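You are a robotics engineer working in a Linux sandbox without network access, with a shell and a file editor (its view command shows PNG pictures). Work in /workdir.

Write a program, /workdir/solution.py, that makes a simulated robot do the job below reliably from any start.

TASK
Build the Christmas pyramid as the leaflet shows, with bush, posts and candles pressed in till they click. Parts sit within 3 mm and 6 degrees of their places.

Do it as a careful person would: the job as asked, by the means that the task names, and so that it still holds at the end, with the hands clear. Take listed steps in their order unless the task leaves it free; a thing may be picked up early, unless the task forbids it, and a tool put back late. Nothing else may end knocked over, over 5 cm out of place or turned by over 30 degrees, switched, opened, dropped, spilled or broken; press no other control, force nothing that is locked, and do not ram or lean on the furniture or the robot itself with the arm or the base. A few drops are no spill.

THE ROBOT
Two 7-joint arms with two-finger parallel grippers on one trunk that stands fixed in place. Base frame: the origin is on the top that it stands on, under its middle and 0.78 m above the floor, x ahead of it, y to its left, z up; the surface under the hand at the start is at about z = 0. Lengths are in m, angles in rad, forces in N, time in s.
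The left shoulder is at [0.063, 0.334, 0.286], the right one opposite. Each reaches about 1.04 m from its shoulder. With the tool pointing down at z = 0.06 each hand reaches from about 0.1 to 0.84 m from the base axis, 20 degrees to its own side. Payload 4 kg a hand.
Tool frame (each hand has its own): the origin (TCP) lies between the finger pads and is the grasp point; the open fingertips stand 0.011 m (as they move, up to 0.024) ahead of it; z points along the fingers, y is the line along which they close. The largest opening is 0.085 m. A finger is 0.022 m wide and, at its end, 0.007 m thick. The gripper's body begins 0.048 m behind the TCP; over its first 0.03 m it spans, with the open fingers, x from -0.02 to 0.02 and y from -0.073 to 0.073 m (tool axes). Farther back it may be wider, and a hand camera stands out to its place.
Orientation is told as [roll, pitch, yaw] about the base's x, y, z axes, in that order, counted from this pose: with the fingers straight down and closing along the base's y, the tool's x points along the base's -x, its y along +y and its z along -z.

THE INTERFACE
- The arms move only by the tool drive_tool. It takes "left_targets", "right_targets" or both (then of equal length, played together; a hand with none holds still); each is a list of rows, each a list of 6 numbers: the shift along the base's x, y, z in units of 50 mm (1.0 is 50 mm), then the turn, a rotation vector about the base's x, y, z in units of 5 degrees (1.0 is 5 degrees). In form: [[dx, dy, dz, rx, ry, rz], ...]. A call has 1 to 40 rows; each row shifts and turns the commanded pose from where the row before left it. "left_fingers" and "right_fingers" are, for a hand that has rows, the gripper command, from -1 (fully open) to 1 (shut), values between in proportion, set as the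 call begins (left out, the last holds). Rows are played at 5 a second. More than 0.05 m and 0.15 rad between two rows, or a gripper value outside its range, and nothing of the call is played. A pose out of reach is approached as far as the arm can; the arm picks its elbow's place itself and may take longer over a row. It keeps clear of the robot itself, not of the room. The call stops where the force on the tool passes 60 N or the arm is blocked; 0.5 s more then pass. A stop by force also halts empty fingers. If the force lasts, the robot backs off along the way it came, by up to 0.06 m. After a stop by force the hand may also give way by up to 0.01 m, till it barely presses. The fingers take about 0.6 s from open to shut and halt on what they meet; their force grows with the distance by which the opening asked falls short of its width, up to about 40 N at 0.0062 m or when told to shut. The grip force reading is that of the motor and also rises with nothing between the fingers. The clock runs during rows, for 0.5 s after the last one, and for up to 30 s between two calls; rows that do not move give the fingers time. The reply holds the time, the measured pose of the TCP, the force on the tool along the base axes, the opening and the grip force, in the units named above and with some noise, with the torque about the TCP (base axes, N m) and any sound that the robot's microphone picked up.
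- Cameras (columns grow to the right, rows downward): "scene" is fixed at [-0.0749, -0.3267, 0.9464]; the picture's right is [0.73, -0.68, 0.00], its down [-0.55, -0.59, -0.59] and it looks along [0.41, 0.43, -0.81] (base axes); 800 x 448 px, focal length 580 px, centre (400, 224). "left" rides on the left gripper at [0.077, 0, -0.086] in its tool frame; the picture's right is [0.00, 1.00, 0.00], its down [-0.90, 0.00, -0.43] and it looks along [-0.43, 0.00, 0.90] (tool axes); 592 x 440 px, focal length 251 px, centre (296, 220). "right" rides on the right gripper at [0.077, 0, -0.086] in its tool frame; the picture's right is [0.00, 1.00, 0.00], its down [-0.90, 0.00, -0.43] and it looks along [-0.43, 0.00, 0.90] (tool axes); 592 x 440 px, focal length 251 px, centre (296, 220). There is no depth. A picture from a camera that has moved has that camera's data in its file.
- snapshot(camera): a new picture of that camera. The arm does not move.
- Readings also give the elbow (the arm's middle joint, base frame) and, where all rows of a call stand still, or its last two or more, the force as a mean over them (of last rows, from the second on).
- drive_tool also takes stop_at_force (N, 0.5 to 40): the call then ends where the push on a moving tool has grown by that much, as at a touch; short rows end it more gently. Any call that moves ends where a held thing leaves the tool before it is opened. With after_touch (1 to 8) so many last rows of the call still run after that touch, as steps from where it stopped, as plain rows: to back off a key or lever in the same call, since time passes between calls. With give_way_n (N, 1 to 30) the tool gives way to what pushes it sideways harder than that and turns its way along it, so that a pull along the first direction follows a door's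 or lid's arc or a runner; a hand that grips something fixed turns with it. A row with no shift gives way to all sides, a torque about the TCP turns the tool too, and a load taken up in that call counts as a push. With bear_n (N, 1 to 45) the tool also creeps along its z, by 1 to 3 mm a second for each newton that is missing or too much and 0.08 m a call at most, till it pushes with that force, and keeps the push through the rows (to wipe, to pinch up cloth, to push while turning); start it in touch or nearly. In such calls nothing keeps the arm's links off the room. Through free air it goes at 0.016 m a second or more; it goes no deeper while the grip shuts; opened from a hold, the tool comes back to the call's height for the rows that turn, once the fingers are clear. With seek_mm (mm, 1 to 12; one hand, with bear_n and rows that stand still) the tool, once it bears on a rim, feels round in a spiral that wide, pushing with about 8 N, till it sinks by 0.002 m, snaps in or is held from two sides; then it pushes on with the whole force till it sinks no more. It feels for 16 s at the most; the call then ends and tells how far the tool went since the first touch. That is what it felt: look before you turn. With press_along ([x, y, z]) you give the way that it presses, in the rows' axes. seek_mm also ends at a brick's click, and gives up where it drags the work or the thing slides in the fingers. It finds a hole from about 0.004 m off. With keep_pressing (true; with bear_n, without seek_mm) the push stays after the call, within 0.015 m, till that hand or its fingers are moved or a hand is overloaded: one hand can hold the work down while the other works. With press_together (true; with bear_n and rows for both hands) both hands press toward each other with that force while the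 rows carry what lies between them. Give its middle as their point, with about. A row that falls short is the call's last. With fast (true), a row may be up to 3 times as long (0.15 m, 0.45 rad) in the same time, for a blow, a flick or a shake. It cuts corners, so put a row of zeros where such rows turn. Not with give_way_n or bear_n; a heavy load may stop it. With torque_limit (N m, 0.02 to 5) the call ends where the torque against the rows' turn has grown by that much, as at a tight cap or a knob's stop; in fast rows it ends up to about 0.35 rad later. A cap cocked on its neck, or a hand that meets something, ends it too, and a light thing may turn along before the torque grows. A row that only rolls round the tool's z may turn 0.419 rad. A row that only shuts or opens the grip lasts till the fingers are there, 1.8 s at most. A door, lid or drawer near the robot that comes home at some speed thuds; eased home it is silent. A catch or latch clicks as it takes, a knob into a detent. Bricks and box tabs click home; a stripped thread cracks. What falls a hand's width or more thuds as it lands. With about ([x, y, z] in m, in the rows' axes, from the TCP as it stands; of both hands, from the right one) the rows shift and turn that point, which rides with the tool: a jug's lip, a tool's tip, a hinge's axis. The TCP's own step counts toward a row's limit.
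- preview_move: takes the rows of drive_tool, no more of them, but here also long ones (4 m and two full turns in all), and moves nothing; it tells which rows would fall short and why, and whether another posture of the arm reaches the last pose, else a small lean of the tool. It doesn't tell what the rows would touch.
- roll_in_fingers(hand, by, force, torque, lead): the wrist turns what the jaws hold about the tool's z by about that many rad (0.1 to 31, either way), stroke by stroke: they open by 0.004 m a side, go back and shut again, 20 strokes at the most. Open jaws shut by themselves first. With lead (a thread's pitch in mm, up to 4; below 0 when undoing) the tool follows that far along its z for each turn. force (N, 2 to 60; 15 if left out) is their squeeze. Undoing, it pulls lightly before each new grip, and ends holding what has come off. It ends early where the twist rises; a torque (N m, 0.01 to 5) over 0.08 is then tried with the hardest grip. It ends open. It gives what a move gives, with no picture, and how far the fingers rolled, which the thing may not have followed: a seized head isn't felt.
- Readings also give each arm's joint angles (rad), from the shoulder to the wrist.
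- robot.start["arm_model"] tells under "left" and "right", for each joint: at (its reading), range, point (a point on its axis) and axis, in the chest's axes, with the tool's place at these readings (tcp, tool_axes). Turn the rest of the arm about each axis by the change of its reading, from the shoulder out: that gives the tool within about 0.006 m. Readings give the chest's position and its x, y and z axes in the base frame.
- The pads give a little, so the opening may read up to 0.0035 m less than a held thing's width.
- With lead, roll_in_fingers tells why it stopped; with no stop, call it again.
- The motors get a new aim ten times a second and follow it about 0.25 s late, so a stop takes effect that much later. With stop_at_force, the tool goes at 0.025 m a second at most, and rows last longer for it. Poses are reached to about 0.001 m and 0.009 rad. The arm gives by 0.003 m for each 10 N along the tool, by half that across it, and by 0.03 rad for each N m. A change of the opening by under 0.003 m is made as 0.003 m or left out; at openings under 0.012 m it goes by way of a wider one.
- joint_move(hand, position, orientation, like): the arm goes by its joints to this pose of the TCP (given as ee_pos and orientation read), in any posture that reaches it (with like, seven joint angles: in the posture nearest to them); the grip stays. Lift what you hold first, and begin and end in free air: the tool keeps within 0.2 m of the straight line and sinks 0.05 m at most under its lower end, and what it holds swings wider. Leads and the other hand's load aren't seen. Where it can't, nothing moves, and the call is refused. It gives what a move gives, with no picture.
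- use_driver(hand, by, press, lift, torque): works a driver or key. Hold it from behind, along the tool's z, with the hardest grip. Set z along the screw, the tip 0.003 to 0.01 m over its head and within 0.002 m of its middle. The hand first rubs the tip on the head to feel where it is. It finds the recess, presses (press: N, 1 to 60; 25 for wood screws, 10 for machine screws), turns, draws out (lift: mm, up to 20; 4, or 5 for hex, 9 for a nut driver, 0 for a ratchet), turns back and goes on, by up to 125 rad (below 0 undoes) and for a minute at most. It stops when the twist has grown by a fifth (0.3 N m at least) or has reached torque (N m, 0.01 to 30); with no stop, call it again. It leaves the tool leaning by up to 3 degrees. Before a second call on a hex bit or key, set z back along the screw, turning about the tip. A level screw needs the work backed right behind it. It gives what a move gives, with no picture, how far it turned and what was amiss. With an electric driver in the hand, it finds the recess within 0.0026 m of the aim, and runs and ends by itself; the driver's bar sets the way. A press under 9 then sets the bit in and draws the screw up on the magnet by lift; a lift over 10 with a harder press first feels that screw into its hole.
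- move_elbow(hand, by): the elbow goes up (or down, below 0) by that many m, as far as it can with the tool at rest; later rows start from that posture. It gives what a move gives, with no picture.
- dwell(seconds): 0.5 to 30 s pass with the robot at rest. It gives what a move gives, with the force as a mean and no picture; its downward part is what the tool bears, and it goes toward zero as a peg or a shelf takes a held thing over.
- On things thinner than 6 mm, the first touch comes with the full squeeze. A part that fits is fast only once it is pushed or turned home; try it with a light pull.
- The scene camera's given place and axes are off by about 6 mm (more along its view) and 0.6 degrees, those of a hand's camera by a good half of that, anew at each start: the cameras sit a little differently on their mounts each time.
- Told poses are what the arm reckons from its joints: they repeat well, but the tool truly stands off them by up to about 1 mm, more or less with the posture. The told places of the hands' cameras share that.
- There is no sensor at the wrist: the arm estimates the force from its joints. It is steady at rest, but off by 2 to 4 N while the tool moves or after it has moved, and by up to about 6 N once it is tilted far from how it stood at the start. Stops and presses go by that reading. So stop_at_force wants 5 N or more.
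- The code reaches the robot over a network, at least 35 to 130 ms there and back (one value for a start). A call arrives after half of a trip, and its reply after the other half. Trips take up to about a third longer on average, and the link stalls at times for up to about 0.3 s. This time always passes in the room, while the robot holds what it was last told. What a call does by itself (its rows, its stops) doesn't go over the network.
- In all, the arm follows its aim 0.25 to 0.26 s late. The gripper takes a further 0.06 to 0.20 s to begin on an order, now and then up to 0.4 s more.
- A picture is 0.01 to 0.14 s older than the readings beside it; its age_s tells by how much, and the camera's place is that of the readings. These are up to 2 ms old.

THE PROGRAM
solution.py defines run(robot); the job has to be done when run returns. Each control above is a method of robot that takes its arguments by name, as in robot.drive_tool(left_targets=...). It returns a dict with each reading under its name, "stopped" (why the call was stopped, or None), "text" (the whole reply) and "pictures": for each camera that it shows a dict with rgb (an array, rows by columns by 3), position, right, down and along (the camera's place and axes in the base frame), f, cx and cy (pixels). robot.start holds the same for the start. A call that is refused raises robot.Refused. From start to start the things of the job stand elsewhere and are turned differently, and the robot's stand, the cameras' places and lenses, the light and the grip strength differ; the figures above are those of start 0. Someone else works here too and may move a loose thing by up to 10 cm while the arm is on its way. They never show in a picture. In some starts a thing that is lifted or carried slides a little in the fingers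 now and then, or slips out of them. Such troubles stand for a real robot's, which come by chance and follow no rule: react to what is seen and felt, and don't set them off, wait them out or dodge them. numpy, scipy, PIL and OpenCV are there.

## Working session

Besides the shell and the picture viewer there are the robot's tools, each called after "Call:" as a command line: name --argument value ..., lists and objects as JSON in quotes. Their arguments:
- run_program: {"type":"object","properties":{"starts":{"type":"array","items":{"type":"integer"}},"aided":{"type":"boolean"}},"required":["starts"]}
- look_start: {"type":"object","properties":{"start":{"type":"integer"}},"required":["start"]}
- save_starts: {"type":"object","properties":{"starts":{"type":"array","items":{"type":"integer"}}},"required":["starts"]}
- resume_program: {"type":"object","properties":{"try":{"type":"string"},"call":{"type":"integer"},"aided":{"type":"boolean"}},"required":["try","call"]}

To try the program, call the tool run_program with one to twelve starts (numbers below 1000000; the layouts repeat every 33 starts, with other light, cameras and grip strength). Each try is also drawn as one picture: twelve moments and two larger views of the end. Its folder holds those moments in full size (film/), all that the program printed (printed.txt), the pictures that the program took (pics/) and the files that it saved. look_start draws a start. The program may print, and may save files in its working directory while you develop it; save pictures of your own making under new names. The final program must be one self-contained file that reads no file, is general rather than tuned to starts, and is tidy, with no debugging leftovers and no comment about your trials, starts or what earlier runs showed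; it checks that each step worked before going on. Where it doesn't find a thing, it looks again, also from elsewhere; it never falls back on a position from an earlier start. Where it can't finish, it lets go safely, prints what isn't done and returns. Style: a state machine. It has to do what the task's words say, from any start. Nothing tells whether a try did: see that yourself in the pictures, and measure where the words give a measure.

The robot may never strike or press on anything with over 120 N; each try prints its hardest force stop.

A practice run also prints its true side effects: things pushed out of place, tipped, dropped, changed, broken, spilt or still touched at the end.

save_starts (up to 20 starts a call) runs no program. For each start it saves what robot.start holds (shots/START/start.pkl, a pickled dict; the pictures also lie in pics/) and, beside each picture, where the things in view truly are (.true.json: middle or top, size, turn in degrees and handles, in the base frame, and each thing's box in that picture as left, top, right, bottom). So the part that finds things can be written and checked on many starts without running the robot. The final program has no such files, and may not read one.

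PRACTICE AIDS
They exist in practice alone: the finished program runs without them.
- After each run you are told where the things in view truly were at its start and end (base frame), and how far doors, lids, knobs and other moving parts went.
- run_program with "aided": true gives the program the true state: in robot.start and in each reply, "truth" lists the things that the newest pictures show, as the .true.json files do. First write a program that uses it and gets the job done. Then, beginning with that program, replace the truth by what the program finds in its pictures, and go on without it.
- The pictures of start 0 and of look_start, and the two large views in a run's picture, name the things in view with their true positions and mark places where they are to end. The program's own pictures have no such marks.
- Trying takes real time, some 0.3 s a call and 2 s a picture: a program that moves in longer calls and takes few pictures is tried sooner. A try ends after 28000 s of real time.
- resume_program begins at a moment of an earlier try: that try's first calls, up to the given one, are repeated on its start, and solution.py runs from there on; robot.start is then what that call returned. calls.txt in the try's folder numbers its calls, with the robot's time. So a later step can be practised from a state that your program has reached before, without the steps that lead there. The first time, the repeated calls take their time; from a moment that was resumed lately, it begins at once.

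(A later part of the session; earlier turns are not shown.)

```bash
cd /workdir && cat src/80_job.py
```

```text
# ---------------------------------------------------------------- the job

class State(enum.Enum):
    SURVEY = enum.auto()        # look over the whole table
    SEARCH = enum.auto()        # look round one spot
    FIND = enum.auto()          # bring the list of parts up to date from those pictures
    CHOOSE = enum.auto()        # plan the leaflet's next step
    APPROACH = enum.auto()      # hover over the part and measure it
    FLATTEN = enum.auto()       # lay a vane that lies on its blade's edge flat
    SHOVE = enum.auto()         # push a part out of a corner where the fingers cannot get round it
    GRASP = enum.auto()
    ALIGN = enum.auto()         # carry it over its seat and measure both, with the other hand looking on
    INSERT = enum.auto()
    SET_DOWN = enum.auto()      # put it on the mat, to be gripped anew
    RELEASE = enum.auto()
    CHECK = enum.auto()         # see that it sits in its seat
    PRESS = enum.auto()         # press on a part that has not clicked yet
    SQUARE = enum.auto()        # turn the turntable or the hub back to where the leaflet has it
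    INSPECT = enum.auto()       # look round the finished pyramid
    RECOVER = enum.auto()
    FINISH = enum.auto()
    END = enum.auto()


SURVEY_SPOTS = [(0.23, 0.57, 0), (0.40, 0.52, 10), (0.40, 0.32, 10), (0.40, 0.10, 10), (0.25, 0.08, 0)]
HOPS = np.concatenate([[0 * X], 1.1 * MM * circle(8)[[0, 4, 2, 6, 1, 5, 3, 7]], 2.1 * MM * circle(12)])
LEEWAYS = (0.0, 0.008, 0.016, 0.025, 0.04, 0.06, 0.1)   # by which a hand may reach into the zones for a part
HOVER = 0.02    # the height over its seat's mouth at which a part is measured
PLAY = 1 * DEG  # by which a rotor lags behind the part that it is turned by
MOST_SECONDS, MOST_MISHAPS, MOST_DETOURS, MOST_SEARCHES, MOST_TRIES = 3300, 40, 12, 6, 4
TROUBLES = (Failed, ArithmeticError, LookupError, ValueError)   # the latter from pictures that show too little


class Job:
    def __init__(self, robot):
        self.link = Link(robot)
        self.hands = [Hand(self.link, name) for name in HANDS]
        self.hands[0].other, self.hands[1].other = self.hands[::-1]
        self.world = World(self.hands)
        self.planner = Planner(self.world)
        self.hand = self.hands[0]       # the one that works; the other is parked or looks on
        self.watched = False
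        self.plan = self.part = None
        self.stance = None              # while the fingers are round a part
        self.views, self.box, self.spot = [], None, None
        self.mishaps, self.mirages, self.searched = [], [], []
        self.unheard = []               # parts that are down in their seats, but were not heard to click
        self.surveys = self.searches = self.approaches = self.tries = self.detours = self.squarings = 0
        self.inspected = False

    @property
    def strain(self):
        """The share of its patience that the job has used up."""
        return max(self.link.readings["t"] / MOST_SECONDS, len(self.mishaps) / MOST_MISHAPS,
                   self.detours / MOST_DETOURS)

    @property
    def quitting(self):
        return self.strain >= 1

    def run(self, state=State.SURVEY):
        while state is not State.END:
            checkpoint(self, state)  #dev
            try:
                state = getattr(self, "on_" + (state if self.strain < 1.1 else State.FINISH).name.lower())()
            except TROUBLES as trouble:
                if not isinstance(trouble, Failed): log('EXCEPTION', traceback.format_exc())  #dev
                print(f"{state.name.lower()}: {trouble}")
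                log('FAILED', state.name, trouble)  #dev
                self.mishaps.append(state)
                state = State.RECOVER

    # ------------------------------------------------------------ moving and looking

    def park(self, hand):
        self.watched = False
        if gap(hand.tool, hand.parking)[0] > 0.02:
            go(self.world, hand, hand.parking)

    def use(self, hand):
        self.park(hand.other)
        self.hand = hand

    def look_from(self, tools):
        views = []
        for tool in tools:
            try:
                go(self.world, self.hand, tool)
            except NoWay as trouble:
                log('skipped view', trouble)  #dev
                continue
            views.append(self.hand.look())
        return views

    def look_round(self, point, distance, stride):
        self.use(self.hand)
        self.link.thudded, self.tries = False, 0
        if len(ring(self.world, self.hand, point, distance)) < 5:
            self.use(min(self.hands, key=lambda hand: math.dist(hand.arm.shoulder, point)))
        self.views = self.look_from(ring(self.world, self.hand, point, distance)[::stride])
        self.box, self.spot = around(point, 0.2), None

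    def forget(self, part):
        """Strikes a loose part off the list, to be sought anew where it seemed to be."""
        self.spot = part.middle
        self.mirages.append((part.kind, part.place))
        self.world.remove(part)

    def calibrate_camera(self):
        foot, mount = self.world.first(FOOT), self.hand.mount
        views = self.look_from(ring(self.world, self.hand, foot.middle, 0.35))
        if len(views) < 4:
            raise Failed("too few views of the foot")
        foot.place = calibrate(mount, views, FOOT.shape, foot.place)
        spots = carry(foot.place, 0.04 * circle(40) + 0.02 * Z)
        colours = np.concatenate([view.lookup(view.rgb, view.project(spots)) for view in views])
        mount.cast[:2] = np.median(tones(colours), 0)[:2] - FOOT_TONE
        mount.known = True
        log('calibrated', self.hand.name, len(views), eul(mount.error), eul(foot.place), mount.cast, min(refine(FOOT.shape, foot.place, [v], [.001] * 6, slacks=(1, 1, .8)).score for v in views))  #dev

    def call_onlooker(self):
        """Brings the other hand to where it sees the held part from the side."""
        seated = self.goal() @ inverse(self.hand.grip)
        for tool in side_views(self.world, self.hand, [seated, shifted(seated, BACK * self.plan.put.away)])[:4]:
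            try:
                travel(self.world, self.hand.other, tool)
            except NoWay as trouble:
                log('no side view', trouble)  #dev
                continue
            self.watched = True
            log('onlooker', tooleul(tool), detail=True)  #dev
            return

    def side_view(self):
        """The onlooker's picture, in a list that is empty if there is no onlooker."""
        views = [self.hand.other.look()] if self.watched else []
        for view in views:
            register(self.world, view)
        return views

    def track_host(self, views):
        """Measures the spindle or the rotor that the held part is to go on."""
        world, kind = self.world, self.part.kind
        host = SPINDLE if kind in THREADED else STEPS[kind].parent
        if host is SPINDLE:
            return track_spindle(world, views)
        return host is FOOT or track_rotor(world, world.first(host), views)

    # ------------------------------------------------------------ fitting a part

    def goal(self):
        """The seat's pose, turned as the plan has the part go in."""
        kind, put = self.part.kind, self.plan.put
        place = self.world.first(STEPS[kind].parent).place @ STEPS[kind].seats[put.site.seat]
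        if not kind.folds:
            return spun_like(place, put.place)
        return min(likenesses(kind, place), key=lambda like: gap(like, put.place)[1])

    def off_plan(self):
        """Whether the hand would stand elsewhere at the seat than where it is known to have room."""
        return not np.less(gap(self.goal() @ inverse(self.hand.grip), self.plan.put.tool), (6 * MM, 4.5 * DEG)).all()

    def replan(self, to_seat=True):
        """Finds a way to put the part as it is now held into a seat, or else on the mat."""
        self.use(self.hand)
        planner, grasp = self.planner, replace(self.plan.grasp, tool=inverse(self.hand.grip), turns_into=None)
        choices = [planner.spare_sites, planner.seats][:1 + grasp.firm][::-1 if to_seat and not self.quitting else 1]
        choices.append(lambda part: planner.spare_sites(part, [np.array(roll_pitch_yaw(part.place)[:2]) / DEG]))
        put = next(filter(None, (planner.stance(self.hand, grasp, sites(self.part)) for sites in choices)), None)
        if not put:
            raise Failed(f"no place to put the {self.part.kind.name}")
        self.plan = Plan(self.hand, grasp, self.plan.take, put)
        log('REPLAN', put.site.seat, put.cost, tooleul(put.tool))  #dev
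        return State.SET_DOWN if put.site.seat is None else State.ALIGN

    def steer(self, place):
        """Brings the held part's lower end to a pose more finely than the arm's own steps."""
        hand, tilt = self.hand, np.zeros(3)
        hand.move(place @ inverse(hand.grip), 0.06)
        for _ in range(3):
            miss = level(place[:3, 3] - hand.held[:3, 3])
            log('  miss', miss * 1000, detail=True)  #dev
            if np.linalg.norm(miss) < 0.4 * MM:
                break
            lever = hand.held[2, 3] - hand.tool[2, 3]
            spin = np.cross(Z, miss) / lever
            if np.linalg.norm(miss) > 0.7 * MM or np.linalg.norm(tilt + spin) > 1.6 * DEG or abs(lever) > 0.07:
                hand.step(miss)
            else:
                hand.step(np.zeros(3), spin)
                tilt += spin

    def work_in(self, way, spare=2 * MM):
        """Lowers the held part by a vector, or to within `spare` of that; where it stands on a rim, it tries beside."""
        hand, down = self.hand, unit(way)
        end, last = hand.tool[:3, 3] + way, HOPS[0]
        for hop in HOPS[:21 if self.tries else 9]:
            if hop.any():
                hand.drive([np.r_[-2.5 * MM * down, 0, 0, 0], np.r_[hop - last, 0, 0, 0]])
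            hand.sink(down, (end - hand.tool[:3, 3]) @ down)
            log('  in', np.linalg.norm(way) * 1000, 'hop', hop[:2] * 1000, 'left', (end - hand.tool[:3, 3]) @ down * 1000, 'off', (hand.held[:3, 3] - self.goal()[:3, 3]) * 1000, detail=not hop.any() and (end - hand.tool[:3, 3]) @ down < spare)  #dev
            if (end - hand.tool[:3, 3]) @ down < spare or self.link.clicked:
                return
            if not hop.any(): show('blocked', hand.look(), [(self.part.kind.shape, hand.held)], (), hand.held[:3, 3]); log('  truth', truth_of(self.link, self.part))  #dev
            last = hop
        raise Failed(f"the {self.part.kind.name} does not go in")

    def thread(self, goal):
        """Passes the held part over the spindle's tip and shoulder."""
        spindle = self.world.first(SPINDLE).place
        self.steer(pose(carry(spindle, (TIP + 3 * MM) * Z), goal[:3, :3]))
        self.work_in(-11 * MM * spindle[:3, 2])
        self.work_in(-(TIP - SHOULDER - 3 * MM) * spindle[:3, 2])

    def reach_in(self, stance, tool):
        self.hand.move(shifted(tool, 0.03 * stance.away))
        self.stance = stance
        self.hand.move(tool, 0.05, stop_at_force=12)

    def let_go(self):
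        stance, self.stance, self.hand.load = self.stance, None, None
        self.hand.open(stance.opening)
        self.hand.move(shifted(self.hand.tool, BACK * stance.away), 0.06)

    def count_as_fitted(self):
        part, step = self.part, STEPS[self.part.kind]
        part.parent, part.seat = self.world.first(step.parent), self.plan.put.site.seat
        part.place = step.resting(part.parent, part.seat)
        if part.kind in (TURNTABLE, HUB):
            part.place = spun_like(part.place, self.hand.tool @ self.hand.grip)
        part.fast = step.clicks and self.link.clicked

    def askew(self):
        """By how much the part's full rotor is turned from where the leaflet has it."""
        rotor = self.part.parent
        if rotor.kind not in THREADED or len(self.world.fitted(self.part.kind)) < self.part.kind.count:
            return 0.0
        wanted = self.world.first(FOOT).place @ STEPS[rotor.kind].seats[0]
        return wrap(yaw_of(rotor.place) - yaw_of(wanted), 2 * math.pi / rotor.kind.folds)

    def undone(self):
        """The parts that are not known to be home, in the leaflet's order."""
        home = {kind: sum(t.fast or not step.clicks for t in self.world.fitted(kind)) for kind, step in STEPS.items()}
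        return [kind for kind in STEPS for _ in range(kind.count - home[kind])]

    # ------------------------------------------------------------ states

    def on_survey(self):
        world, self.views = self.world, []
        aside, yaw = (0.04 * math.sin(2.1 * self.surveys) * (X + Y), math.pi + 0.4 * math.sin(1.3 * self.surveys))
        self.surveys += 1
        for hand in sorted(self.hands, key=lambda hand: hand is not self.hand):
            self.use(hand)
            self.views += self.look_from([pose(aside + (x, y * hand.side, 0.3), tool_turn(yaw, pitch * DEG))
                                          for x, y, pitch in SURVEY_SPOTS])
            if not world.first(FOOT):
                fits = search(FOOT, self.views, (0.2, 0.55, -0.3, 0.35), world)
                log('foot', [f.score for f in fits[:2]])  #dev
                if fits and fits[0].score > 0.2:
                    world.add(FOOT, min(likenesses(FOOT, fits[0].place), key=lambda place: abs(yaw_of(place))))
            if world.first(FOOT) and not hand.mount.known:
                self.calibrate_camera()
        if not all(hand.mount.known for hand in self.hands):
            raise Failed("the foot has not been seen by both hands")
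        foot = world.first(FOOT).place
        if not world.mat:
            world.mat = find_mat(self.views, foot)
            world.fence()
        self.box, self.spot = (0.03, 0.62, foot[1, 3] - 0.55, foot[1, 3] + 0.6), None
        return State.FIND

    def on_search(self):
        self.searched.append(self.spot)
        self.look_round(self.spot, 0.3, 2)
        return State.FIND

    def on_inspect(self):
        self.inspected = True
        self.look_round(self.world.first(FOOT).middle + 0.1 * Z, 0.3, 1)
        return State.FIND

    def on_find(self):
        world = self.world
        review_fitted(world, self.views)
        for thing in review_loose(world, world.strays, self.views):
            world.remove(thing)
        leads = find_missing(world, self.views, self.box, self.mirages)
        self.views = []
        suspects = [t.middle for t in world.things if t.doubts]
        if self.quitting or not (suspects or any(world.missing(kind) for kind in STEPS)):
            return State.CHOOSE
        self.searches += 1
        if self.searches > MOST_SEARCHES:
            return State.CHOOSE
        self.spot = min([*leads, *suspects, world.first(FOOT).middle],
                        key=lambda spot: sum(math.dist(spot, searched) < 0.06 for searched in self.searched))
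        return State.SEARCH if self.searches % 2 else State.SURVEY

    def on_choose(self):
        world, undone = self.world, self.undone()
        world.fence()
< truncated lines 304-319 >
...oduct(ways, LEEWAYS if near_clutter else LEEWAYS[:2]):
            world.fence(leeway)
            self.plan = way(in_the_way[:1] or loose, self.hand)
            if self.plan:
                break
        else:
            world.fence()
            self.forget(loose[0])
            self.searches += 1
            print(f"no way to take a {kind.name} to its place")
            return State.SEARCH if self.searches <= MOST_SEARCHES else State.FINISH
        self.part, self.tries = self.plan.take.site.thing, 0
        p = self.plan; log('PLAN', kind.name, p.hand.name, 'seat', p.put.site.seat, 'cost', p.take.cost, p.put.cost, 'grasp', tooleul(p.grasp.tool), 'take', tooleul(p.take.tool), round(p.take.opening * 1000), 'put', tooleul(p.put.tool), round(p.put.opening * 1000))  #dev
        return State.APPROACH

    def on_approach(self):
        world, take, grasp, part = self.world, self.plan.take, self.plan.grasp, self.part
        self.use(self.plan.hand)
        self.hand.open(take.opening)
        self.approaches += 1
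        point, place, views = carry(take.place, grasp.point), take.place, []
        for last, leeway in ((False, (15 * MM, 25 * DEG)), (True, (5 * MM, 7 * DEG))):
            hover = shifted(place @ grasp.tool, BACK * take.away)
            if last:
                go(world, self.hand, hover)
                views.append(self.hand.look())
            else:
                views = self.look_from(viewpoints(world, self.hand, hover, point, [part], 1))
            if not views:
                continue
            others = occluders(world, part)
            fit = best_fit(locate(part.kind, start, views, world, others) for start in (take.place, place)[:1 + last])
            latest = refine(part.kind.shape, fit.place, views[-1:], [0.5 * MM] * 3 + [1 * DEG] * 3, others, (1, 0.8))
            log('close', fit.score, fit.count, 'latest', latest.score, latest.count, 'moved', eul(inverse(take.place) @ fit.place), truth_of(self.link, Thing(part.kind, fit.place)), detail=fit.score > 0.55)  #dev
            show('close', views[-1], [(part.kind.shape, fit.place)], occluders(world, part))  #dev
            if last and fit.score < 0.38 or latest.count > 50 and latest.score < 0.25:
                self.forget(part)
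                raise Failed(f"the {part.kind.name} is not where it was")
            if fit.score > 0.5 or last:
                part.place = place = fit.place if part.kind.folds else spun_like(fit.place, take.place)
            if not np.less(gap(place @ grasp.tool, take.tool), leeway).all():
                log('replanning', gap(place @ grasp.tool, take.tool))  #dev
                if self.approaches > 1:
                    self.planner.failures.append((self.hand, take.tool))
                return State.CHOOSE
        review_loose(world, [t for t in world.strays if t is not part and math.dist(t.middle, point) < 0.08], views)
        self.approaches = 0
        return State.GRASP if grasp.width else State.SHOVE if take.site.aside.any() else State.FLATTEN

    def on_flatten(self):
        hand, part, (low, high) = self.hand, self.part, blade_edges(self.part.place)
        width, outward = math.dist(low, high), unit(level(high - low))
        angles = np.linspace(math.asin((high - low)[2] / width), 3.5 * MM / width, 14)
        arc = [low + width * (math.cos(angle) * outward + math.sin(angle) * Z) - 2 * MM * outward for angle in angles]
        log('FLATTEN', hand.name, tooleul(hand.tool), eul(self.part.place), truth_of(self.link, self.part))  #dev
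        self.detours, self.spot = self.detours + 1, part.middle
        self.world.remove(part)
        hand.move(part.place @ self.plan.grasp.tool, 0.05, stop_at_force=12)
        try:
            hand.follow([shifted(hand.tool, point - carry(part.place, self.plan.grasp.point)) for point in arc])
        except NoWay:
            self.world.stands.append((VANE_HOLDER.shape, pose(arc[-1] - 4 * MM * Z)))
        hand.step(BACK * Z)
        return State.SEARCH

    def on_shove(self):
        hand, part, aside = self.hand, self.part, self.plan.take.site.aside
        tool = part.place @ self.plan.grasp.tool
        log('SHOVE', hand.name, tooleul(tool), eul(self.part.place), aside * 1000)  #dev
        self.detours, self.spot = self.detours + 1, part.middle + aside / 2
        self.planner.failures.append((hand, tool))
        self.world.remove(part)
        hand.move(tool, 0.05, stop_at_force=12)
        if not part.kind.folds and nearness(hand.shape, shifted(tool, -6 * MM * Z), [part.body]) < 0:
            hand.sink(-Z, 0.009, force=3)
            hand.step(-5 * GIVE * Z, speed=0.025)
        hand.look()  #dev
        hand.step(aside, stop_at_force=10)
        log('shoved', tooleul(hand.tool), hand.reading('wrist_force')); hand.look()  #dev
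        hand.step(0.04 * Z, speed=0.06)
        return State.SEARCH

    def on_grasp(self):
        hand, part, grasp = self.hand, self.part, self.plan.grasp
        tool = part.place @ grasp.tool
        lack = 1 * MM - self.world.height(jaws_shape(half_mm(grasp.width)), tool)
        self.reach_in(self.plan.take, shifted(tool, max(0.0, lack) * Z))
        off = inverse(tool) @ hand.tool
        hand.shut()
        log('grasped', hand.opening * 1000, 'of', grasp.width * 1000, eul(off), hand.reading('wrist_force'), detail=True)  #dev
        if not grasp.held.width - 4 * MM < hand.opening < grasp.width + 3 * MM:
            raise Failed(f"the fingers missed the {part.kind.name}")
        miss = pose(off[:3, 3] * (1, 0, 1), turn(rotvec(off) * Y))
        hand.load, hand.grip, hand.girth = part, inverse(grasp.held.tool @ miss), min(hand.opening, grasp.held.width)
        self.plan.grasp, self.stance, aside = grasp.held, None, self.plan.take.site.aside
        if aside.any():
            log('ASIDE', aside * 1000)  #dev
            hand.step(aside[2] * Z, speed=0.03)
            hand.step(level(aside), stop_at_force=12)
        hand.step(self.world.way_out(part) * Z, speed=0.06)
        if grasp.turns_into and hand.opening > grasp.held.width + 2.5 * MM:
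            hand.grip, self.plan.grasp = inverse(grasp.tool @ miss), grasp
            self.planner.jams += 1
            return State.SET_DOWN if self.plan.put.site.seat is None else self.replan()
        return State.SET_DOWN if self.plan.put.site.seat is None else State.ALIGN

    def on_align(self):
        world, hand, kind = self.world, self.hand, self.part.kind
        step = STEPS[kind]

        def above(height):
            return self.goal() @ pose((step.depth + height) * Z) @ inverse(hand.grip)

        hosts = world.all(step.parent) + world.all(BUSH) + world.all(SPINDLE) * (kind in THREADED)
        tools = viewpoints(world, hand, above(HOVER), carry(self.goal(), step.depth * Z), hosts, 1 + (self.tries > 0))
        views = self.look_from(tools) or self.look_from([above(HOVER + 0.04)])
        if views and not track_foot(world, views):
            views += self.look_from(ring(world, hand, world.first(FOOT).middle, 0.4)[::3])
            track_foot(world, views)
        if self.off_plan():
            return self.replan()
        go(world, hand, above(HOVER))
        views.append(hand.look())
        foot_seen = track_foot(world, views)
        if self.off_plan():
            return self.replan()
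        self.call_onlooker()
        side = self.side_view()
        if not (foot_seen or side and track_foot(world, side)):
            raise Failed("the foot is not seen")
        if not self.track_host(views + side):
            raise Failed(f"the {kind.name}'s seat is not seen")
        fit = fit_grip(world, hand, views[-1:] + side)
        for v in views[-1:] + side: show('grip', v, [(kind.shape, fit.place)], occluders(world, self.part))  #dev
        if not side: log('UNWATCHED', fit.score)  #dev
        if fit.score < 0.35:
            raise Failed(f"the {kind.name} is not seen in the fingers")
        hand.grip = inverse(hand.tool) @ fit.place
        self.part.place = fit.place
        return self.replan() if self.off_plan() else State.INSERT

    def on_insert(self):
        hand, kind, goal = self.hand, self.part.kind, self.goal()
        step, axis, self.link.clicked = STEPS[kind], goal[:3, 2], False
        if kind in (TURNTABLE, BEAM):
            self.thread(goal)
        if kind is not TURNTABLE:
            self.steer(goal @ pose((0.018 if kind is BEAM else step.depth + 3 * MM) * Z))
        way = goal[:3, 3] - 1.5 * MM * axis - hand.held[:3, 3]
        self.work_in(way if kind is TURNTABLE else way @ axis * axis, 1.5 * MM + min(0.45 * step.depth, 5 * MM))
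        if step.clicks and not self.link.clicked:
            hand.sink(-axis, 0.02, force=28 if hand.tool[2, 2] < -0.95 else 16)
            log('  pressed', self.link.clicked, (hand.held[:3, 3] - goal[:3, 3]) * 1000, detail=self.link.clicked)  #dev
        return State.RELEASE

    def on_set_down(self):
        hand, put = self.hand, self.plan.put
        self.detours += 1
        go(self.world, hand, shifted(put.tool, 0.025 * Z))
        hand.move(shifted(put.tool, 0.015 * Z), 0.05, stop_at_force=12)
        hand.sink(-Z, 0.016, force=3)
        as_planned = gap(hand.held, put.place)[1] < 10 * DEG
        self.part.place, self.stance = put.place, put
        self.let_go()
        if put.site.steady and as_planned:
            return State.CHOOSE
        self.spot = level(self.part.middle)
        self.world.remove(self.part)
        return State.SEARCH

    def on_release(self):
        self.count_as_fitted()
        self.plan.put.tool, self.stance = inverse(self.part.parent.place) @ self.hand.tool, self.plan.put
        self.searches, self.searched, self.detours, self.squarings, self.inspected = 0, [], 0, 0, False
        self.let_go()
        self.part.fast = STEPS[self.part.kind].clicks and self.link.clicked
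        return State.CHECK

    def on_check(self):
        world, part = self.world, self.part
        views = [self.hand.look(), *self.side_view()]
        for again in (False, True):
            if again:
                views += self.look_from(viewpoints(world, self.hand, self.hand.tool, part.middle, [part], 2))
            if part.parent.kind in THREADED:
                track_rotor(world, part.parent, views)
            if in_seat(world, part, views) or part.fast:
                log('FITTED', part.kind.name, part.seat, truth_of(self.link, part), 'askew', self.askew() / DEG)  #dev
                return State.SQUARE if abs(self.askew()) > 3 * DEG and self.squarings < 3 else State.CHOOSE
        part.doubts, self.spot = SURE, part.middle
        raise Failed(f"the {part.kind.name} is not seen in its seat")

    def on_press(self):
        part, self.link.clicked = self.part, False
        rest, top = STEPS[part.kind].resting(part.parent, part.seat), part.kind.shape.skin[:, 2].max() * Z
        self.plan = self.planner.poke(Site(part, part.place), carry(part.place, top) + 6 * MM * Z, (0,), self.hand)
        proud = 0.0
        if self.plan:
            hand, over = self.plan.hand, self.plan.take.tool
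            self.use(hand)
            go(self.world, hand, shifted(over, BACK * Z))
            hand.shut()
            hand.move(over, 0.05, stop_at_force=12)
            hand.sink(-Z, 0.034, force=46)
            proud = (carry(hand.tool, fingertip(0) * Z) - carry(rest, top))[2]
            hand.move(shifted(over, 0.03 * Z))
            log('  top press', self.link.clicked, proud * 1000)  #dev
        if not self.link.clicked:
            if part.doubted or proud > 3 * MM:
                part.parent = part.seat = None
                raise Failed(f"the {part.kind.name} is not down in its seat")
            self.unheard.append(part)
        part.place, part.fast, part.doubts = rest, True, 0
        return State.CHOOSE

    def on_square(self):
        world, hand, rotor, put = self.world, self.hand, self.part.parent, self.plan.put
        self.squarings += 1
        angle = -self.askew() - math.copysign(PLAY, self.askew())
        centre, tool = rotor.place[:3, 3], rotor.place @ put.tool
        turns = [np.r_[0, 0, 0, angle * share * Z] for share in np.linspace(0, 1, 2 + int(abs(angle) / (2.5 * DEG)))]
        tools, shape = [nudge(tool, by, centre) for by in turns], hand_shape(half_mm(put.opening))
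        fixed = [t.body for t in world.things if t is not rotor and t.parent is not rotor]
        log('SQUARE', angle / DEG)  #dev
        if hand.arm.glide(hand.joints, *tools) is None or any(
                nearness(shape, t, fixed) < 2 * MM or world.zone_room(carry(t, shape.sparse)).min() < 0 for t in tools):
            return State.CHOOSE
        go(world, hand, shifted(tool, BACK * put.away))
        self.reach_in(put, tool)
        hand.shut()
        hand.follow(tools[1:])
        world.shift(rotor, nudge(rotor.place, np.r_[0, 0, 0, -self.askew() * Z], centre))
        self.let_go()
        return State.CHECK

    def on_recover(self):
        world, hand, failed = self.world, self.hand, self.mishaps[-1]
        if not world.mat:
            return State.FINISH if self.quitting or self.surveys > MOST_SEARCHES else State.SURVEY
        if hand.has_lost_load:
            hand.load, self.spot = None, level(self.part.middle)
            if failed is State.INSERT:
                self.count_as_fitted()
                self.part.doubts = SURE
            else:
                world.remove(self.part)
            hand.step(BACK * Z, speed=0.06)
        if hand.load:
            self.tries += 1
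            if self.tries > 1:
                self.planner.failures.append((hand, self.plan.put.tool))
            if world.room(hand, hand.tool) < 0.012:
                hand.step(world.way_out(self.part) * Z, speed=0.05)
            return self.replan(self.tries < MOST_TRIES)
        if self.stance:
            self.let_go()
        elif world.room(hand, hand.tool) < 1 * MM:
            hand.step(0.03 * Z, speed=0.05)
        if failed in (State.APPROACH, State.GRASP):
            self.planner.failures.append((self.plan.hand, self.plan.take.tool))
        return State.CHOOSE if self.spot is None or self.quitting else State.SEARCH

    def on_finish(self):
        hand, undone = self.hand, self.undone()
        try:
            if hand.load and not hand.has_lost_load:
                hand.sink(-Z, self.world.height(*hand.load.body), force=3)
                hand.load = None
                hand.open(hand.opening + 0.012)
                hand.step(BACK * Z, speed=0.06)
            hand.load = None
            self.park(hand)
            self.park(hand.other)
        except TROUBLES as trouble:
            print(f"finish: {trouble}")
        faults = [kind.name for kind in undone] + [f"{t.kind.name} (no click heard)" for t in self.unheard]
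        faults += [f"{t.kind.name} (not seen in its seat)" for t in self.world.things if t.doubted]
        print("not done: " + ", ".join(faults) if faults else "the pyramid is built")
        return State.END


def run(robot):
    Job(robot).run()
```

```bash
cd /workdir && cat src/65_world.py
```

```text
# ---------------------------------------------------------------- what stands where

SURE = 2    # after so many doubts a fitted part counts as missing


@dataclass(eq=False)
class Thing:
    kind: Kind
    place: np.ndarray
    parent: object = None       # the thing that it has been fitted to
    seat: int = None
    fast: bool = False          # it has been pressed home
    doubts: int = 0             # how often in a row it was looked for in its seat and not seen

    @property
    def doubted(self):
        return self.doubts >= SURE

    @property
    def body(self):
        return self.kind.shape, self.place

    @property
    def middle(self):
        return carry(self.place, self.kind.shape.middle)


def block(x0, x1, y0, y1, height):
    """A keep-out zone on the table; sizes in m."""
    return Shape([Prism("pad", np.array(rect(x0, x1, y0, y1)) / MM, -50, height / MM)], 200), pose()


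def nearness(shape, place, bodies, far=0.025):
    """How near a shape comes to some bodies, up to `far`."""
    back, points = inverse(place), carry(place, shape.sparse)
    low, high = points.min(0) - far, points.max(0) + far
    for (other, where), distance in zip(bodies, shape.distance(carry(back, middles(bodies)))):
        if distance - other.radius < far:
            skin = carry(where, other.skin)
            skin = skin[((skin > low) & (skin < high)).all(1)]
            if len(skin):
                far = min(far, shape.distance(carry(back, skin)).min())
    return far


class World:
    """The parts, and the zones that the hands keep out of."""

    def __init__(self, hands):
        self.hands, self.things, self.stands = hands, [], []
        self.mat = None
        self.zones = [block(-0.2, 1.0, -0.9, 0.9, 0.19), block(0.58, 1.0, -0.5, 0.5, 0.28)]

    def fence(self, leeway=0.0):
        """Sets the zones round the leaflet behind the mat and the clutter beside it, drawn back by a leeway."""
        corners = carry(self.mat[1], self.mat[0].solids[0].outline)
        right, back = corners[:, 1].min() - leeway, corners[:, 0].max() + min(leeway, 5 * MM)
        leaflet = Shape([Prism("pad", [(0, -50), (300, -50), (300, 275), (150, 275), (0, 10)], -212, 212,
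                               pose(rotation=np.array([X, Z, -Y]).T))], 200)
        self.zones = [(leaflet, pose((back, self.first(FOOT).place[1, 3], 0))),
                      block(0.44, 0.9, right - 0.6, right - 0.025, 0.075),
                      block(0.1, 0.9, right - 0.6, right - 0.13, 0.16),
                      block(0.1, 0.44, right - 0.6, right - 0.035, 0.055)]

    def all(self, kind):
        return [t for t in self.things if t.kind is kind]

    def first(self, kind):
        return next(iter(self.all(kind)), None)

    def fitted(self, kind):
        return [t for t in self.all(kind) if t.parent]

    def loose(self, kind):
        return [t for t in self.all(kind) if not t.parent]

    @property
    def strays(self):
        """All that lies about and is not yet part of the pyramid."""
        return [t for t in self.things if not t.parent and t.kind is not FOOT]

    def missing(self, kind):
        return kind.count - sum(not t.doubted for t in self.all(kind))

    def bodies(self, *skipped):
        return [t.body for t in self.things if t not in skipped] + self.stands

    def add(self, kind, place):
        """Notes a loose part; if all of its kind were counted, it is one that has left its seat."""
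        if len(self.all(kind)) == kind.count:
            self.remove(next(t for t in self.all(kind) if t.doubted))
        self.things.append(Thing(kind, place))

    def remove(self, thing):
        for child in [t for t in self.things if t.parent is thing]:
            self.remove(child)
        self.things.remove(thing)

    def shift(self, thing, place):
        """Moves a thing together with all that has been fitted to it."""
        for child in self.things:
            if child.parent is thing:
                self.shift(child, place @ inverse(thing.place) @ child.place)
        thing.place = place

    def floor(self, point, kind):
        """The height of what a loose part would lie on."""
        if kind is FOOT:
            return MAT_TOP
        if math.dist(point[:2], self.first(FOOT).place[:2, 3]) < 0.1:
            return FOOT_TOP
        return MAT_TOP if distances([(point[0], point[1], 0)], [self.mat])[0] < 0 else 0.0

    def height(self, shape, place):
        """How far a shape stays over the table and the mat."""
        points = carry(place, shape.sparse)
        if self.mat is None or points[:, 2].min() > 0.04:
            return points[:, 2].min()
        return min(points[:, 2].min(), distances(points, [self.mat]).min())

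    def sunk(self, shape, place):
        """How deep a loose part would stand in the table, the mat or the foot."""
        foot, points = self.first(FOOT), carry(place, shape.sparse)
        if foot and math.dist(carry(place, shape.middle)[:2], foot.place[:2, 3]) < 0.1:
            over = points[np.linalg.norm(level(points - foot.middle), axis=1) < 0.1]
            return max(-self.height(shape, place), FOOT_TOP - over[:, 2].min(initial=1.0))
        return -self.height(shape, place)

    def robot_room(self, shape, place, other_arm):
        """How near a shape comes to the trunk and to the links of the other arm."""
        links = [(0 * Z, 0.13 * Z, 0.075), (0.13 * Z, 0.9 * Z - 0.07 * X, 0.045), *other_arm,
                 *((level(hand.arm.shoulder), hand.arm.shoulder, 0.062) for hand in self.hands)]
        points = carry(place, shape.sparse)
        return min(segment_distance(points, a, b).min() - radius for a, b, radius in links)

    def zone_room(self, points):
        return distances(points, self.zones)

    def clearance(self, shape, place, other_arm, skipped=None):
        """How near a shape comes to the things and the zones; negative too where it touches the robot."""
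        robot = self.robot_room(shape, place, other_arm)
        if robot < 0:
            return robot
        return min(nearness(shape, place, self.bodies(skipped)), self.zone_room(carry(place, shape.sparse)).min())

    def openness(self, spots, skipped):
        """How much room a hand has over each of some spots; tall things count as nearer."""
        cloud = np.concatenate([carry(where, shape.sparse) for shape, where in self.bodies(skipped)])
        room = np.array([(np.linalg.norm(level(cloud - spot), axis=1) - 0.3 * cloud[:, 2]).min() for spot in spots])
        return np.minimum(room, self.zone_room(spots) - 0.04).clip(max=0.12) - 0.3 * (0.24 - spots[:, 0]).clip(min=0)

    def forearm_room(self, hand, joints):
        elbow, wrist, _ = hand.arm.forward(joints)
        if min(elbow[2], wrist[2]) > 0.36:
            return math.inf
        return distances(np.linspace(elbow, wrist, 12), self.zones + self.bodies()).min() - 0.06

    def room(self, hand, tool):
        """The least distance of a hand and its load, at this tool pose, from anything."""
        bodies, other_arm = [(hand.shape, tool)], hand.other.links(hand.other.joints)
        if hand.load:
            bodies.append((hand.load.kind.shape, tool @ hand.grip))
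        return min(min(self.clearance(*body, other_arm, hand.load), self.height(*body)) for body in bodies)

    def passable(self, hand, start, goal, margin):
        """Whether a straight move keeps a margin, or at least the room that it starts with."""
        distance, angle = gap(start, goal)
        room = self.room(hand, start)
        margin, share = min(margin, room - 0.5 * MM), 0.0
        while share < 1 and room > margin:
            share = min(1.0, share + max(room, 8 * MM) / max(distance + 0.15 * angle, MM))
            room = self.room(hand, between(start, goal, share))
        return room > margin

    def way_out(self, thing, aside=0 * Z):
        """How far a part has to go straight up to come clear of the things round it."""
        for rise in np.arange(0.02, 0.2, 0.005):
            if nearness(thing.kind.shape, shifted(thing.place, aside + rise * Z), self.bodies(thing)) > 4 * MM:
                return rise + 5 * MM
        return 0.025

    def way_aside(self, thing):
        """The least shift, a little up and then level, that draws a part from under the fitted ones or the robot."""
        shape, others = thing.kind.shape, self.bodies(thing)
        roofs = [t.body for t in self.things if t.parent and t.kind in (TURNTABLE, BEAM, HUB, VANE)]

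        def covered(shift, by_roofs, by_robot):
            places = (shifted(thing.place, shift + rise * Z) for rise in np.arange(0.01, 0.22, 0.005))
            return any(nearness(shape, place, roofs) < by_roofs or self.robot_room(shape, place, []) < by_robot
                       for place in places)

        if not covered(0 * Z, 1.5 * MM, -6 * MM):
            return 0 * Z
        ways = list(itertools.product((0.008, 0.003, 0.013), circle(24)))
        for length in np.arange(0.005, 0.16, 0.005):
            ways = [(lift, way) for lift, way in ways
                    if nearness(shape, shifted(thing.place, lift * Z + length * way), others) > -1 * MM]
            for shift in (lift * Z + length * way for lift, way in ways):
                if not covered(shift, 6 * MM, 15 * MM):
                    return shift
        return 0 * Z

    def slideways(self, thing):
        """For each direction in which a part can slide without meeting anything, the shifts along it."""
        shape, obstacles = thing.kind.shape, [self.mat, *self.zones, *self.bodies(thing)]

        def room(shift):
            place = shifted(thing.place, shift + 2 * MM * Z)
            return min(distances(carry(place, shape.skin), obstacles).min(), self.robot_room(shape, place, []))

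        least = min(room(0 * Z), 0.0) - 1 * MM
        ways = (np.outer(np.arange(0.01, 0.17, 0.01), way) for way in circle(24))
        return filter(None, (list(itertools.takewhile(lambda shift: room(shift) > least, way)) for way in ways))


# ---------------------------------------------------------------- getting about

def clearings(world, hand, tool, joints, margin):
    """Ways from a pose to where the hand has room to swing: up; also out beside the shoulder and in far from it."""
    inward, corners, slope = unit(level(hand.arm.shoulder - tool[:3, 3])), [tool], None
    for rise in (0, 0.03, 0.03, 0.04, 0.05, 0.06, 0.07):
        if rise and corners[-1][2, 3] > 0.4:
            return
        for share in (-1, 0) if world.robot_room(hand.shape, corners[-1], []) < margin else (0, 1, 2.5):
            raised = shifted(corners[-1], rise * (Z + share * inward))
            posture = hand.arm.glide(joints, raised)
            if posture is not None and (not rise or world.passable(hand, corners[-1], raised, 1 * MM)):
                break
        else:
            return
        if rise:
            corners, slope, joints = (corners[:-1] if share == slope else corners) + [raised], share, posture
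        if world.room(hand, raised) > margin:
            yield corners, joints


def swingable(world, hand, first, last, margin):
    """Whether the straight way from one posture to another is clear and stays over the table."""
    way = max(abs(last - first).max(), 4 * gap(hand.arm.forward(first)[2], hand.arm.forward(last)[2])[0])
    path = [first + share * (last - first) for share in steps(way, 4 * margin)]
    tools = [hand.arm.forward(posture)[2] for posture in path]
    return (all(tool[0, 3] > 0 and abs(tool[1, 3]) < 0.85 and tool[2, 3] < 0.75 for tool in tools)
            and all(world.room(hand, tool) > margin for tool in tools[::3] + tools[1::3] + tools[2::3])
            and all(world.forearm_room(hand, posture) > 0.01 for posture in path))


def routes(world, hand, start, joints, goal, margin):
    """Clear ways between two tool poses: up as little as needed, across by the joints, and down."""
    posture, cost = hand.arm.best(goal)
    if cost == math.inf:
        return
    pairs = itertools.product(clearings(world, hand, start, joints, margin),
                              clearings(world, hand, goal, posture, margin))
    for (up, first), (down, last) in sorted(pairs, key=lambda pair: sum(way[-1][2, 3] for way, _ in pair)):
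        if swingable(world, hand, first, last, margin):
            yield up[1:], down[::-1], last


def travel(world, hand, goal, margin=0.02):
    """Takes a hand to a tool pose; the way is planned anew if the arm takes another posture as it rises."""
    for _ in range(3):
        up, down, joints = next(routes(world, hand, hand.tool, hand.joints, goal, margin), ((), (), None))
        for tool in up:
            hand.move(tool)
        if up and not swingable(world, hand, hand.joints, joints, 0.8 * margin):
            continue
        if not down:
            break
        hand.move_joints(down[0], joints)
        for tool in down[1:]:
            hand.move(tool)
        return
    raise NoWay(f"the {hand.name} hand has no clear way")


def go(world, hand, goal):
    """Moves a hand straight to a pose close by; else it travels there, if need be by way of open air."""
    distance, angle = gap(hand.tool, goal)
    if (distance < 0.2 and angle < 0.3 and hand.arm.glide(hand.joints, goal) is not None
            and world.passable(hand, hand.tool, goal, 4 * MM)):
        hand.move(goal)
        return
    vias = [pose((x, y * hand.side, 0.38), tool_turn(math.pi + yaw * hand.side))
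            for yaw in (0, -1.3, 1.3) for x, y in ((0.42, 0.2), (0.36, 0.48))]
    refusals = 0
    for margin, via in itertools.product((0.02, 0.011), [None, *vias]):
        try:
            if via is not None:
                if not any(routes(world, hand, via, hand.arm.best(via)[0], goal, margin)):
                    continue
                log('detour', margin, tooleul(via))  #dev
                travel(world, hand, via, margin)
            travel(world, hand, goal, margin)
            return
        except NoWay as trouble:
            refusals += isinstance(trouble, Refusal)
            if refusals == 3:
                break
    raise NoWay(f"the {hand.name} hand has no clear way")


# ---------------------------------------------------------------- where to look from

RING_TURNS = ((70, 0, 0), (40, 18, 0), (20, 0, 25), (0, -12, 0), (-20, 0, -22), (-50, 15, 0), (-80, 0, 0))


def facing(point, rotation, distance):
    """The tool pose at which the camera has a point well in view."""
    return pose(point - rotation @ (LENS[:3, 3] + distance * unit((-0.17, 0, 1))), rotation)


def ring(world, hand, point, distance):
    """Tool poses that show a point from many sides."""
    heading, tools = math.pi + 0.5 * math.atan2(*(point - hand.arm.shoulder)[1::-1]), []
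    for yaw, pitch, roll in RING_TURNS:
        rotation = tool_turn(heading + hand.side * yaw * DEG, pitch * DEG, hand.side * roll * DEG)
        choices = (facing(point, rotation, distance + extra) for extra in (0, 0.04, 0.08))
        tools += itertools.islice((t for t in choices if hand.arm.best(t)[1] < 2 and world.room(hand, t) > 0.02), 1)
    return tools


def sees(hand, tool, points, blockers):
    """The share of the points that a hand's camera would have in plain view."""
    camera = tool @ LENS
    seen = carry(inverse(camera), points)
    plain = (abs(seen[:, 0]) < 1.0 * seen[:, 2]) & (abs(seen[:, 1]) < 0.78 * seen[:, 2])
    bodies = [(jaws_shape(half_mm(hand.opening)), tool), *blockers]
    if hand.load:
        bodies.append((hand.load.kind.shape, tool @ hand.grip))
    return (plain & in_sight(points, camera[:3, 3], bodies)).mean()


def viewpoints(world, hand, base, point, skipped, count):
    """Tool poses near a base pose that show a point from directions as different as may be."""
    points, blockers = point + 8 * MM * circle(6), world.bodies(hand.load, *skipped)
    like, choices = hand.arm.best(base)[0], []
    for rise, reach, way in itertools.product((0.02, 0.06, 0.11), (0.05, 0.09), circle(8)):
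        tool = shifted(base, rise * Z + reach * way)
        share = sees(hand, tool, points, blockers)
        if (share > 0.6 and hand.arm.best(tool)[1] < math.inf and hand.arm.glide(like, tool) is not None
                and world.room(hand, tool) > 0.012):
            eye = carry(tool, LENS[:3, 3]) - point
            choices.append((tool, unit(eye), share - 2.5 * np.linalg.norm(eye)))
    chosen, directions = [], [unit(carry(base, LENS[:3, 3]) - point)] if count == 1 else []
    while choices and len(chosen) < count:
        tool, direction, _ = choices.pop(int(np.argmax(
            [merit + 1.5 * min([0.6] + [np.linalg.norm(look - d) for d in directions]) for _, look, merit in choices])))
        chosen.append(tool)
        directions.append(direction)
    return chosen


def slide_information(hand, eye, blockers):
    """How much the edges that an eye sees of a held part tell of its shift and turn between the pads."""
    tool, place = hand.tool, hand.held
    points, tangents, _, _ = hand.load.kind.shape.contour(carry(inverse(place), eye))
    seen = in_sight(carry(place, points), eye, blockers)
    points, tangents = carry(place, points[seen]), tangents[seen] @ place[:3, :3].T
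    normals = np.cross(tangents, points - eye) / ((points - eye) ** 2).sum(1)[:, None]
    rows = np.c_[normals @ tool[:3, (0, 2)], np.cross(points - tool[:3, 3], normals) @ tool[:3, 1] / 0.03]
    return rows.T @ rows


def arms_apart(links, others):
    return min(segment_distance(np.linspace(a, b, 8), c, d).min() - r - s for a, b, r in links for c, d, s in others)


def side_views(world, worker, tools):
    """Poses, best first, from which the other hand sees a held part, clear of the worker at these tool poses."""
    helper, part = worker.other, worker.load
    point, things = (part.middle + part.place[:3, 3]) / 2, world.bodies(part)
    postures = [worker.joints] + [worker.arm.glide(worker.joints, tool) for tool in tools]
    sweep = [link for joints in postures if joints is not None for link in worker.links(joints)]
    jaws = jaws_shape(half_mm(worker.opening)), worker.tool
    known = slide_information(worker, carry(worker.tool, LENS[:3, 3]), [jaws]) + 10 * np.eye(3)
    rim = carry(world.first(FOOT).place, 0.105 * circle(12) + 0.02 * Z)
    blockers = [(worker.shape, worker.tool), *things]
    choices = []
    for yaw, pitch, spin in itertools.product(steps(16, 1) * 2 * math.pi, (45, 65), (0, -1, 1)):
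        rotation = tool_turn(yaw, pitch * DEG) @ turn(Z * spin * math.pi / 2)
        for distance in (0.23, 0.27, 0.32):
            tool = facing(point, rotation, distance)
            joints, cost = helper.arm.best(tool)
            if (cost < 3 and arms_apart(helper.links(joints), sweep) > 0.015 and world.room(helper, tool) > 0.021
                    and world.forearm_room(helper, joints) > 0.02):
                told = known + slide_information(worker, carry(tool, LENS[:3, 3]), blockers)
                merit = np.log(np.linalg.det(told)) + 2 * min(0.5, sees(helper, tool, rim, []))
                choices.append((merit - 0.3 * cost - 0.3 * abs(joints - helper.joints).max(), tool))
                break
    return [tool for _, tool in sorted(choices, key=lambda choice: -choice[0])]
```

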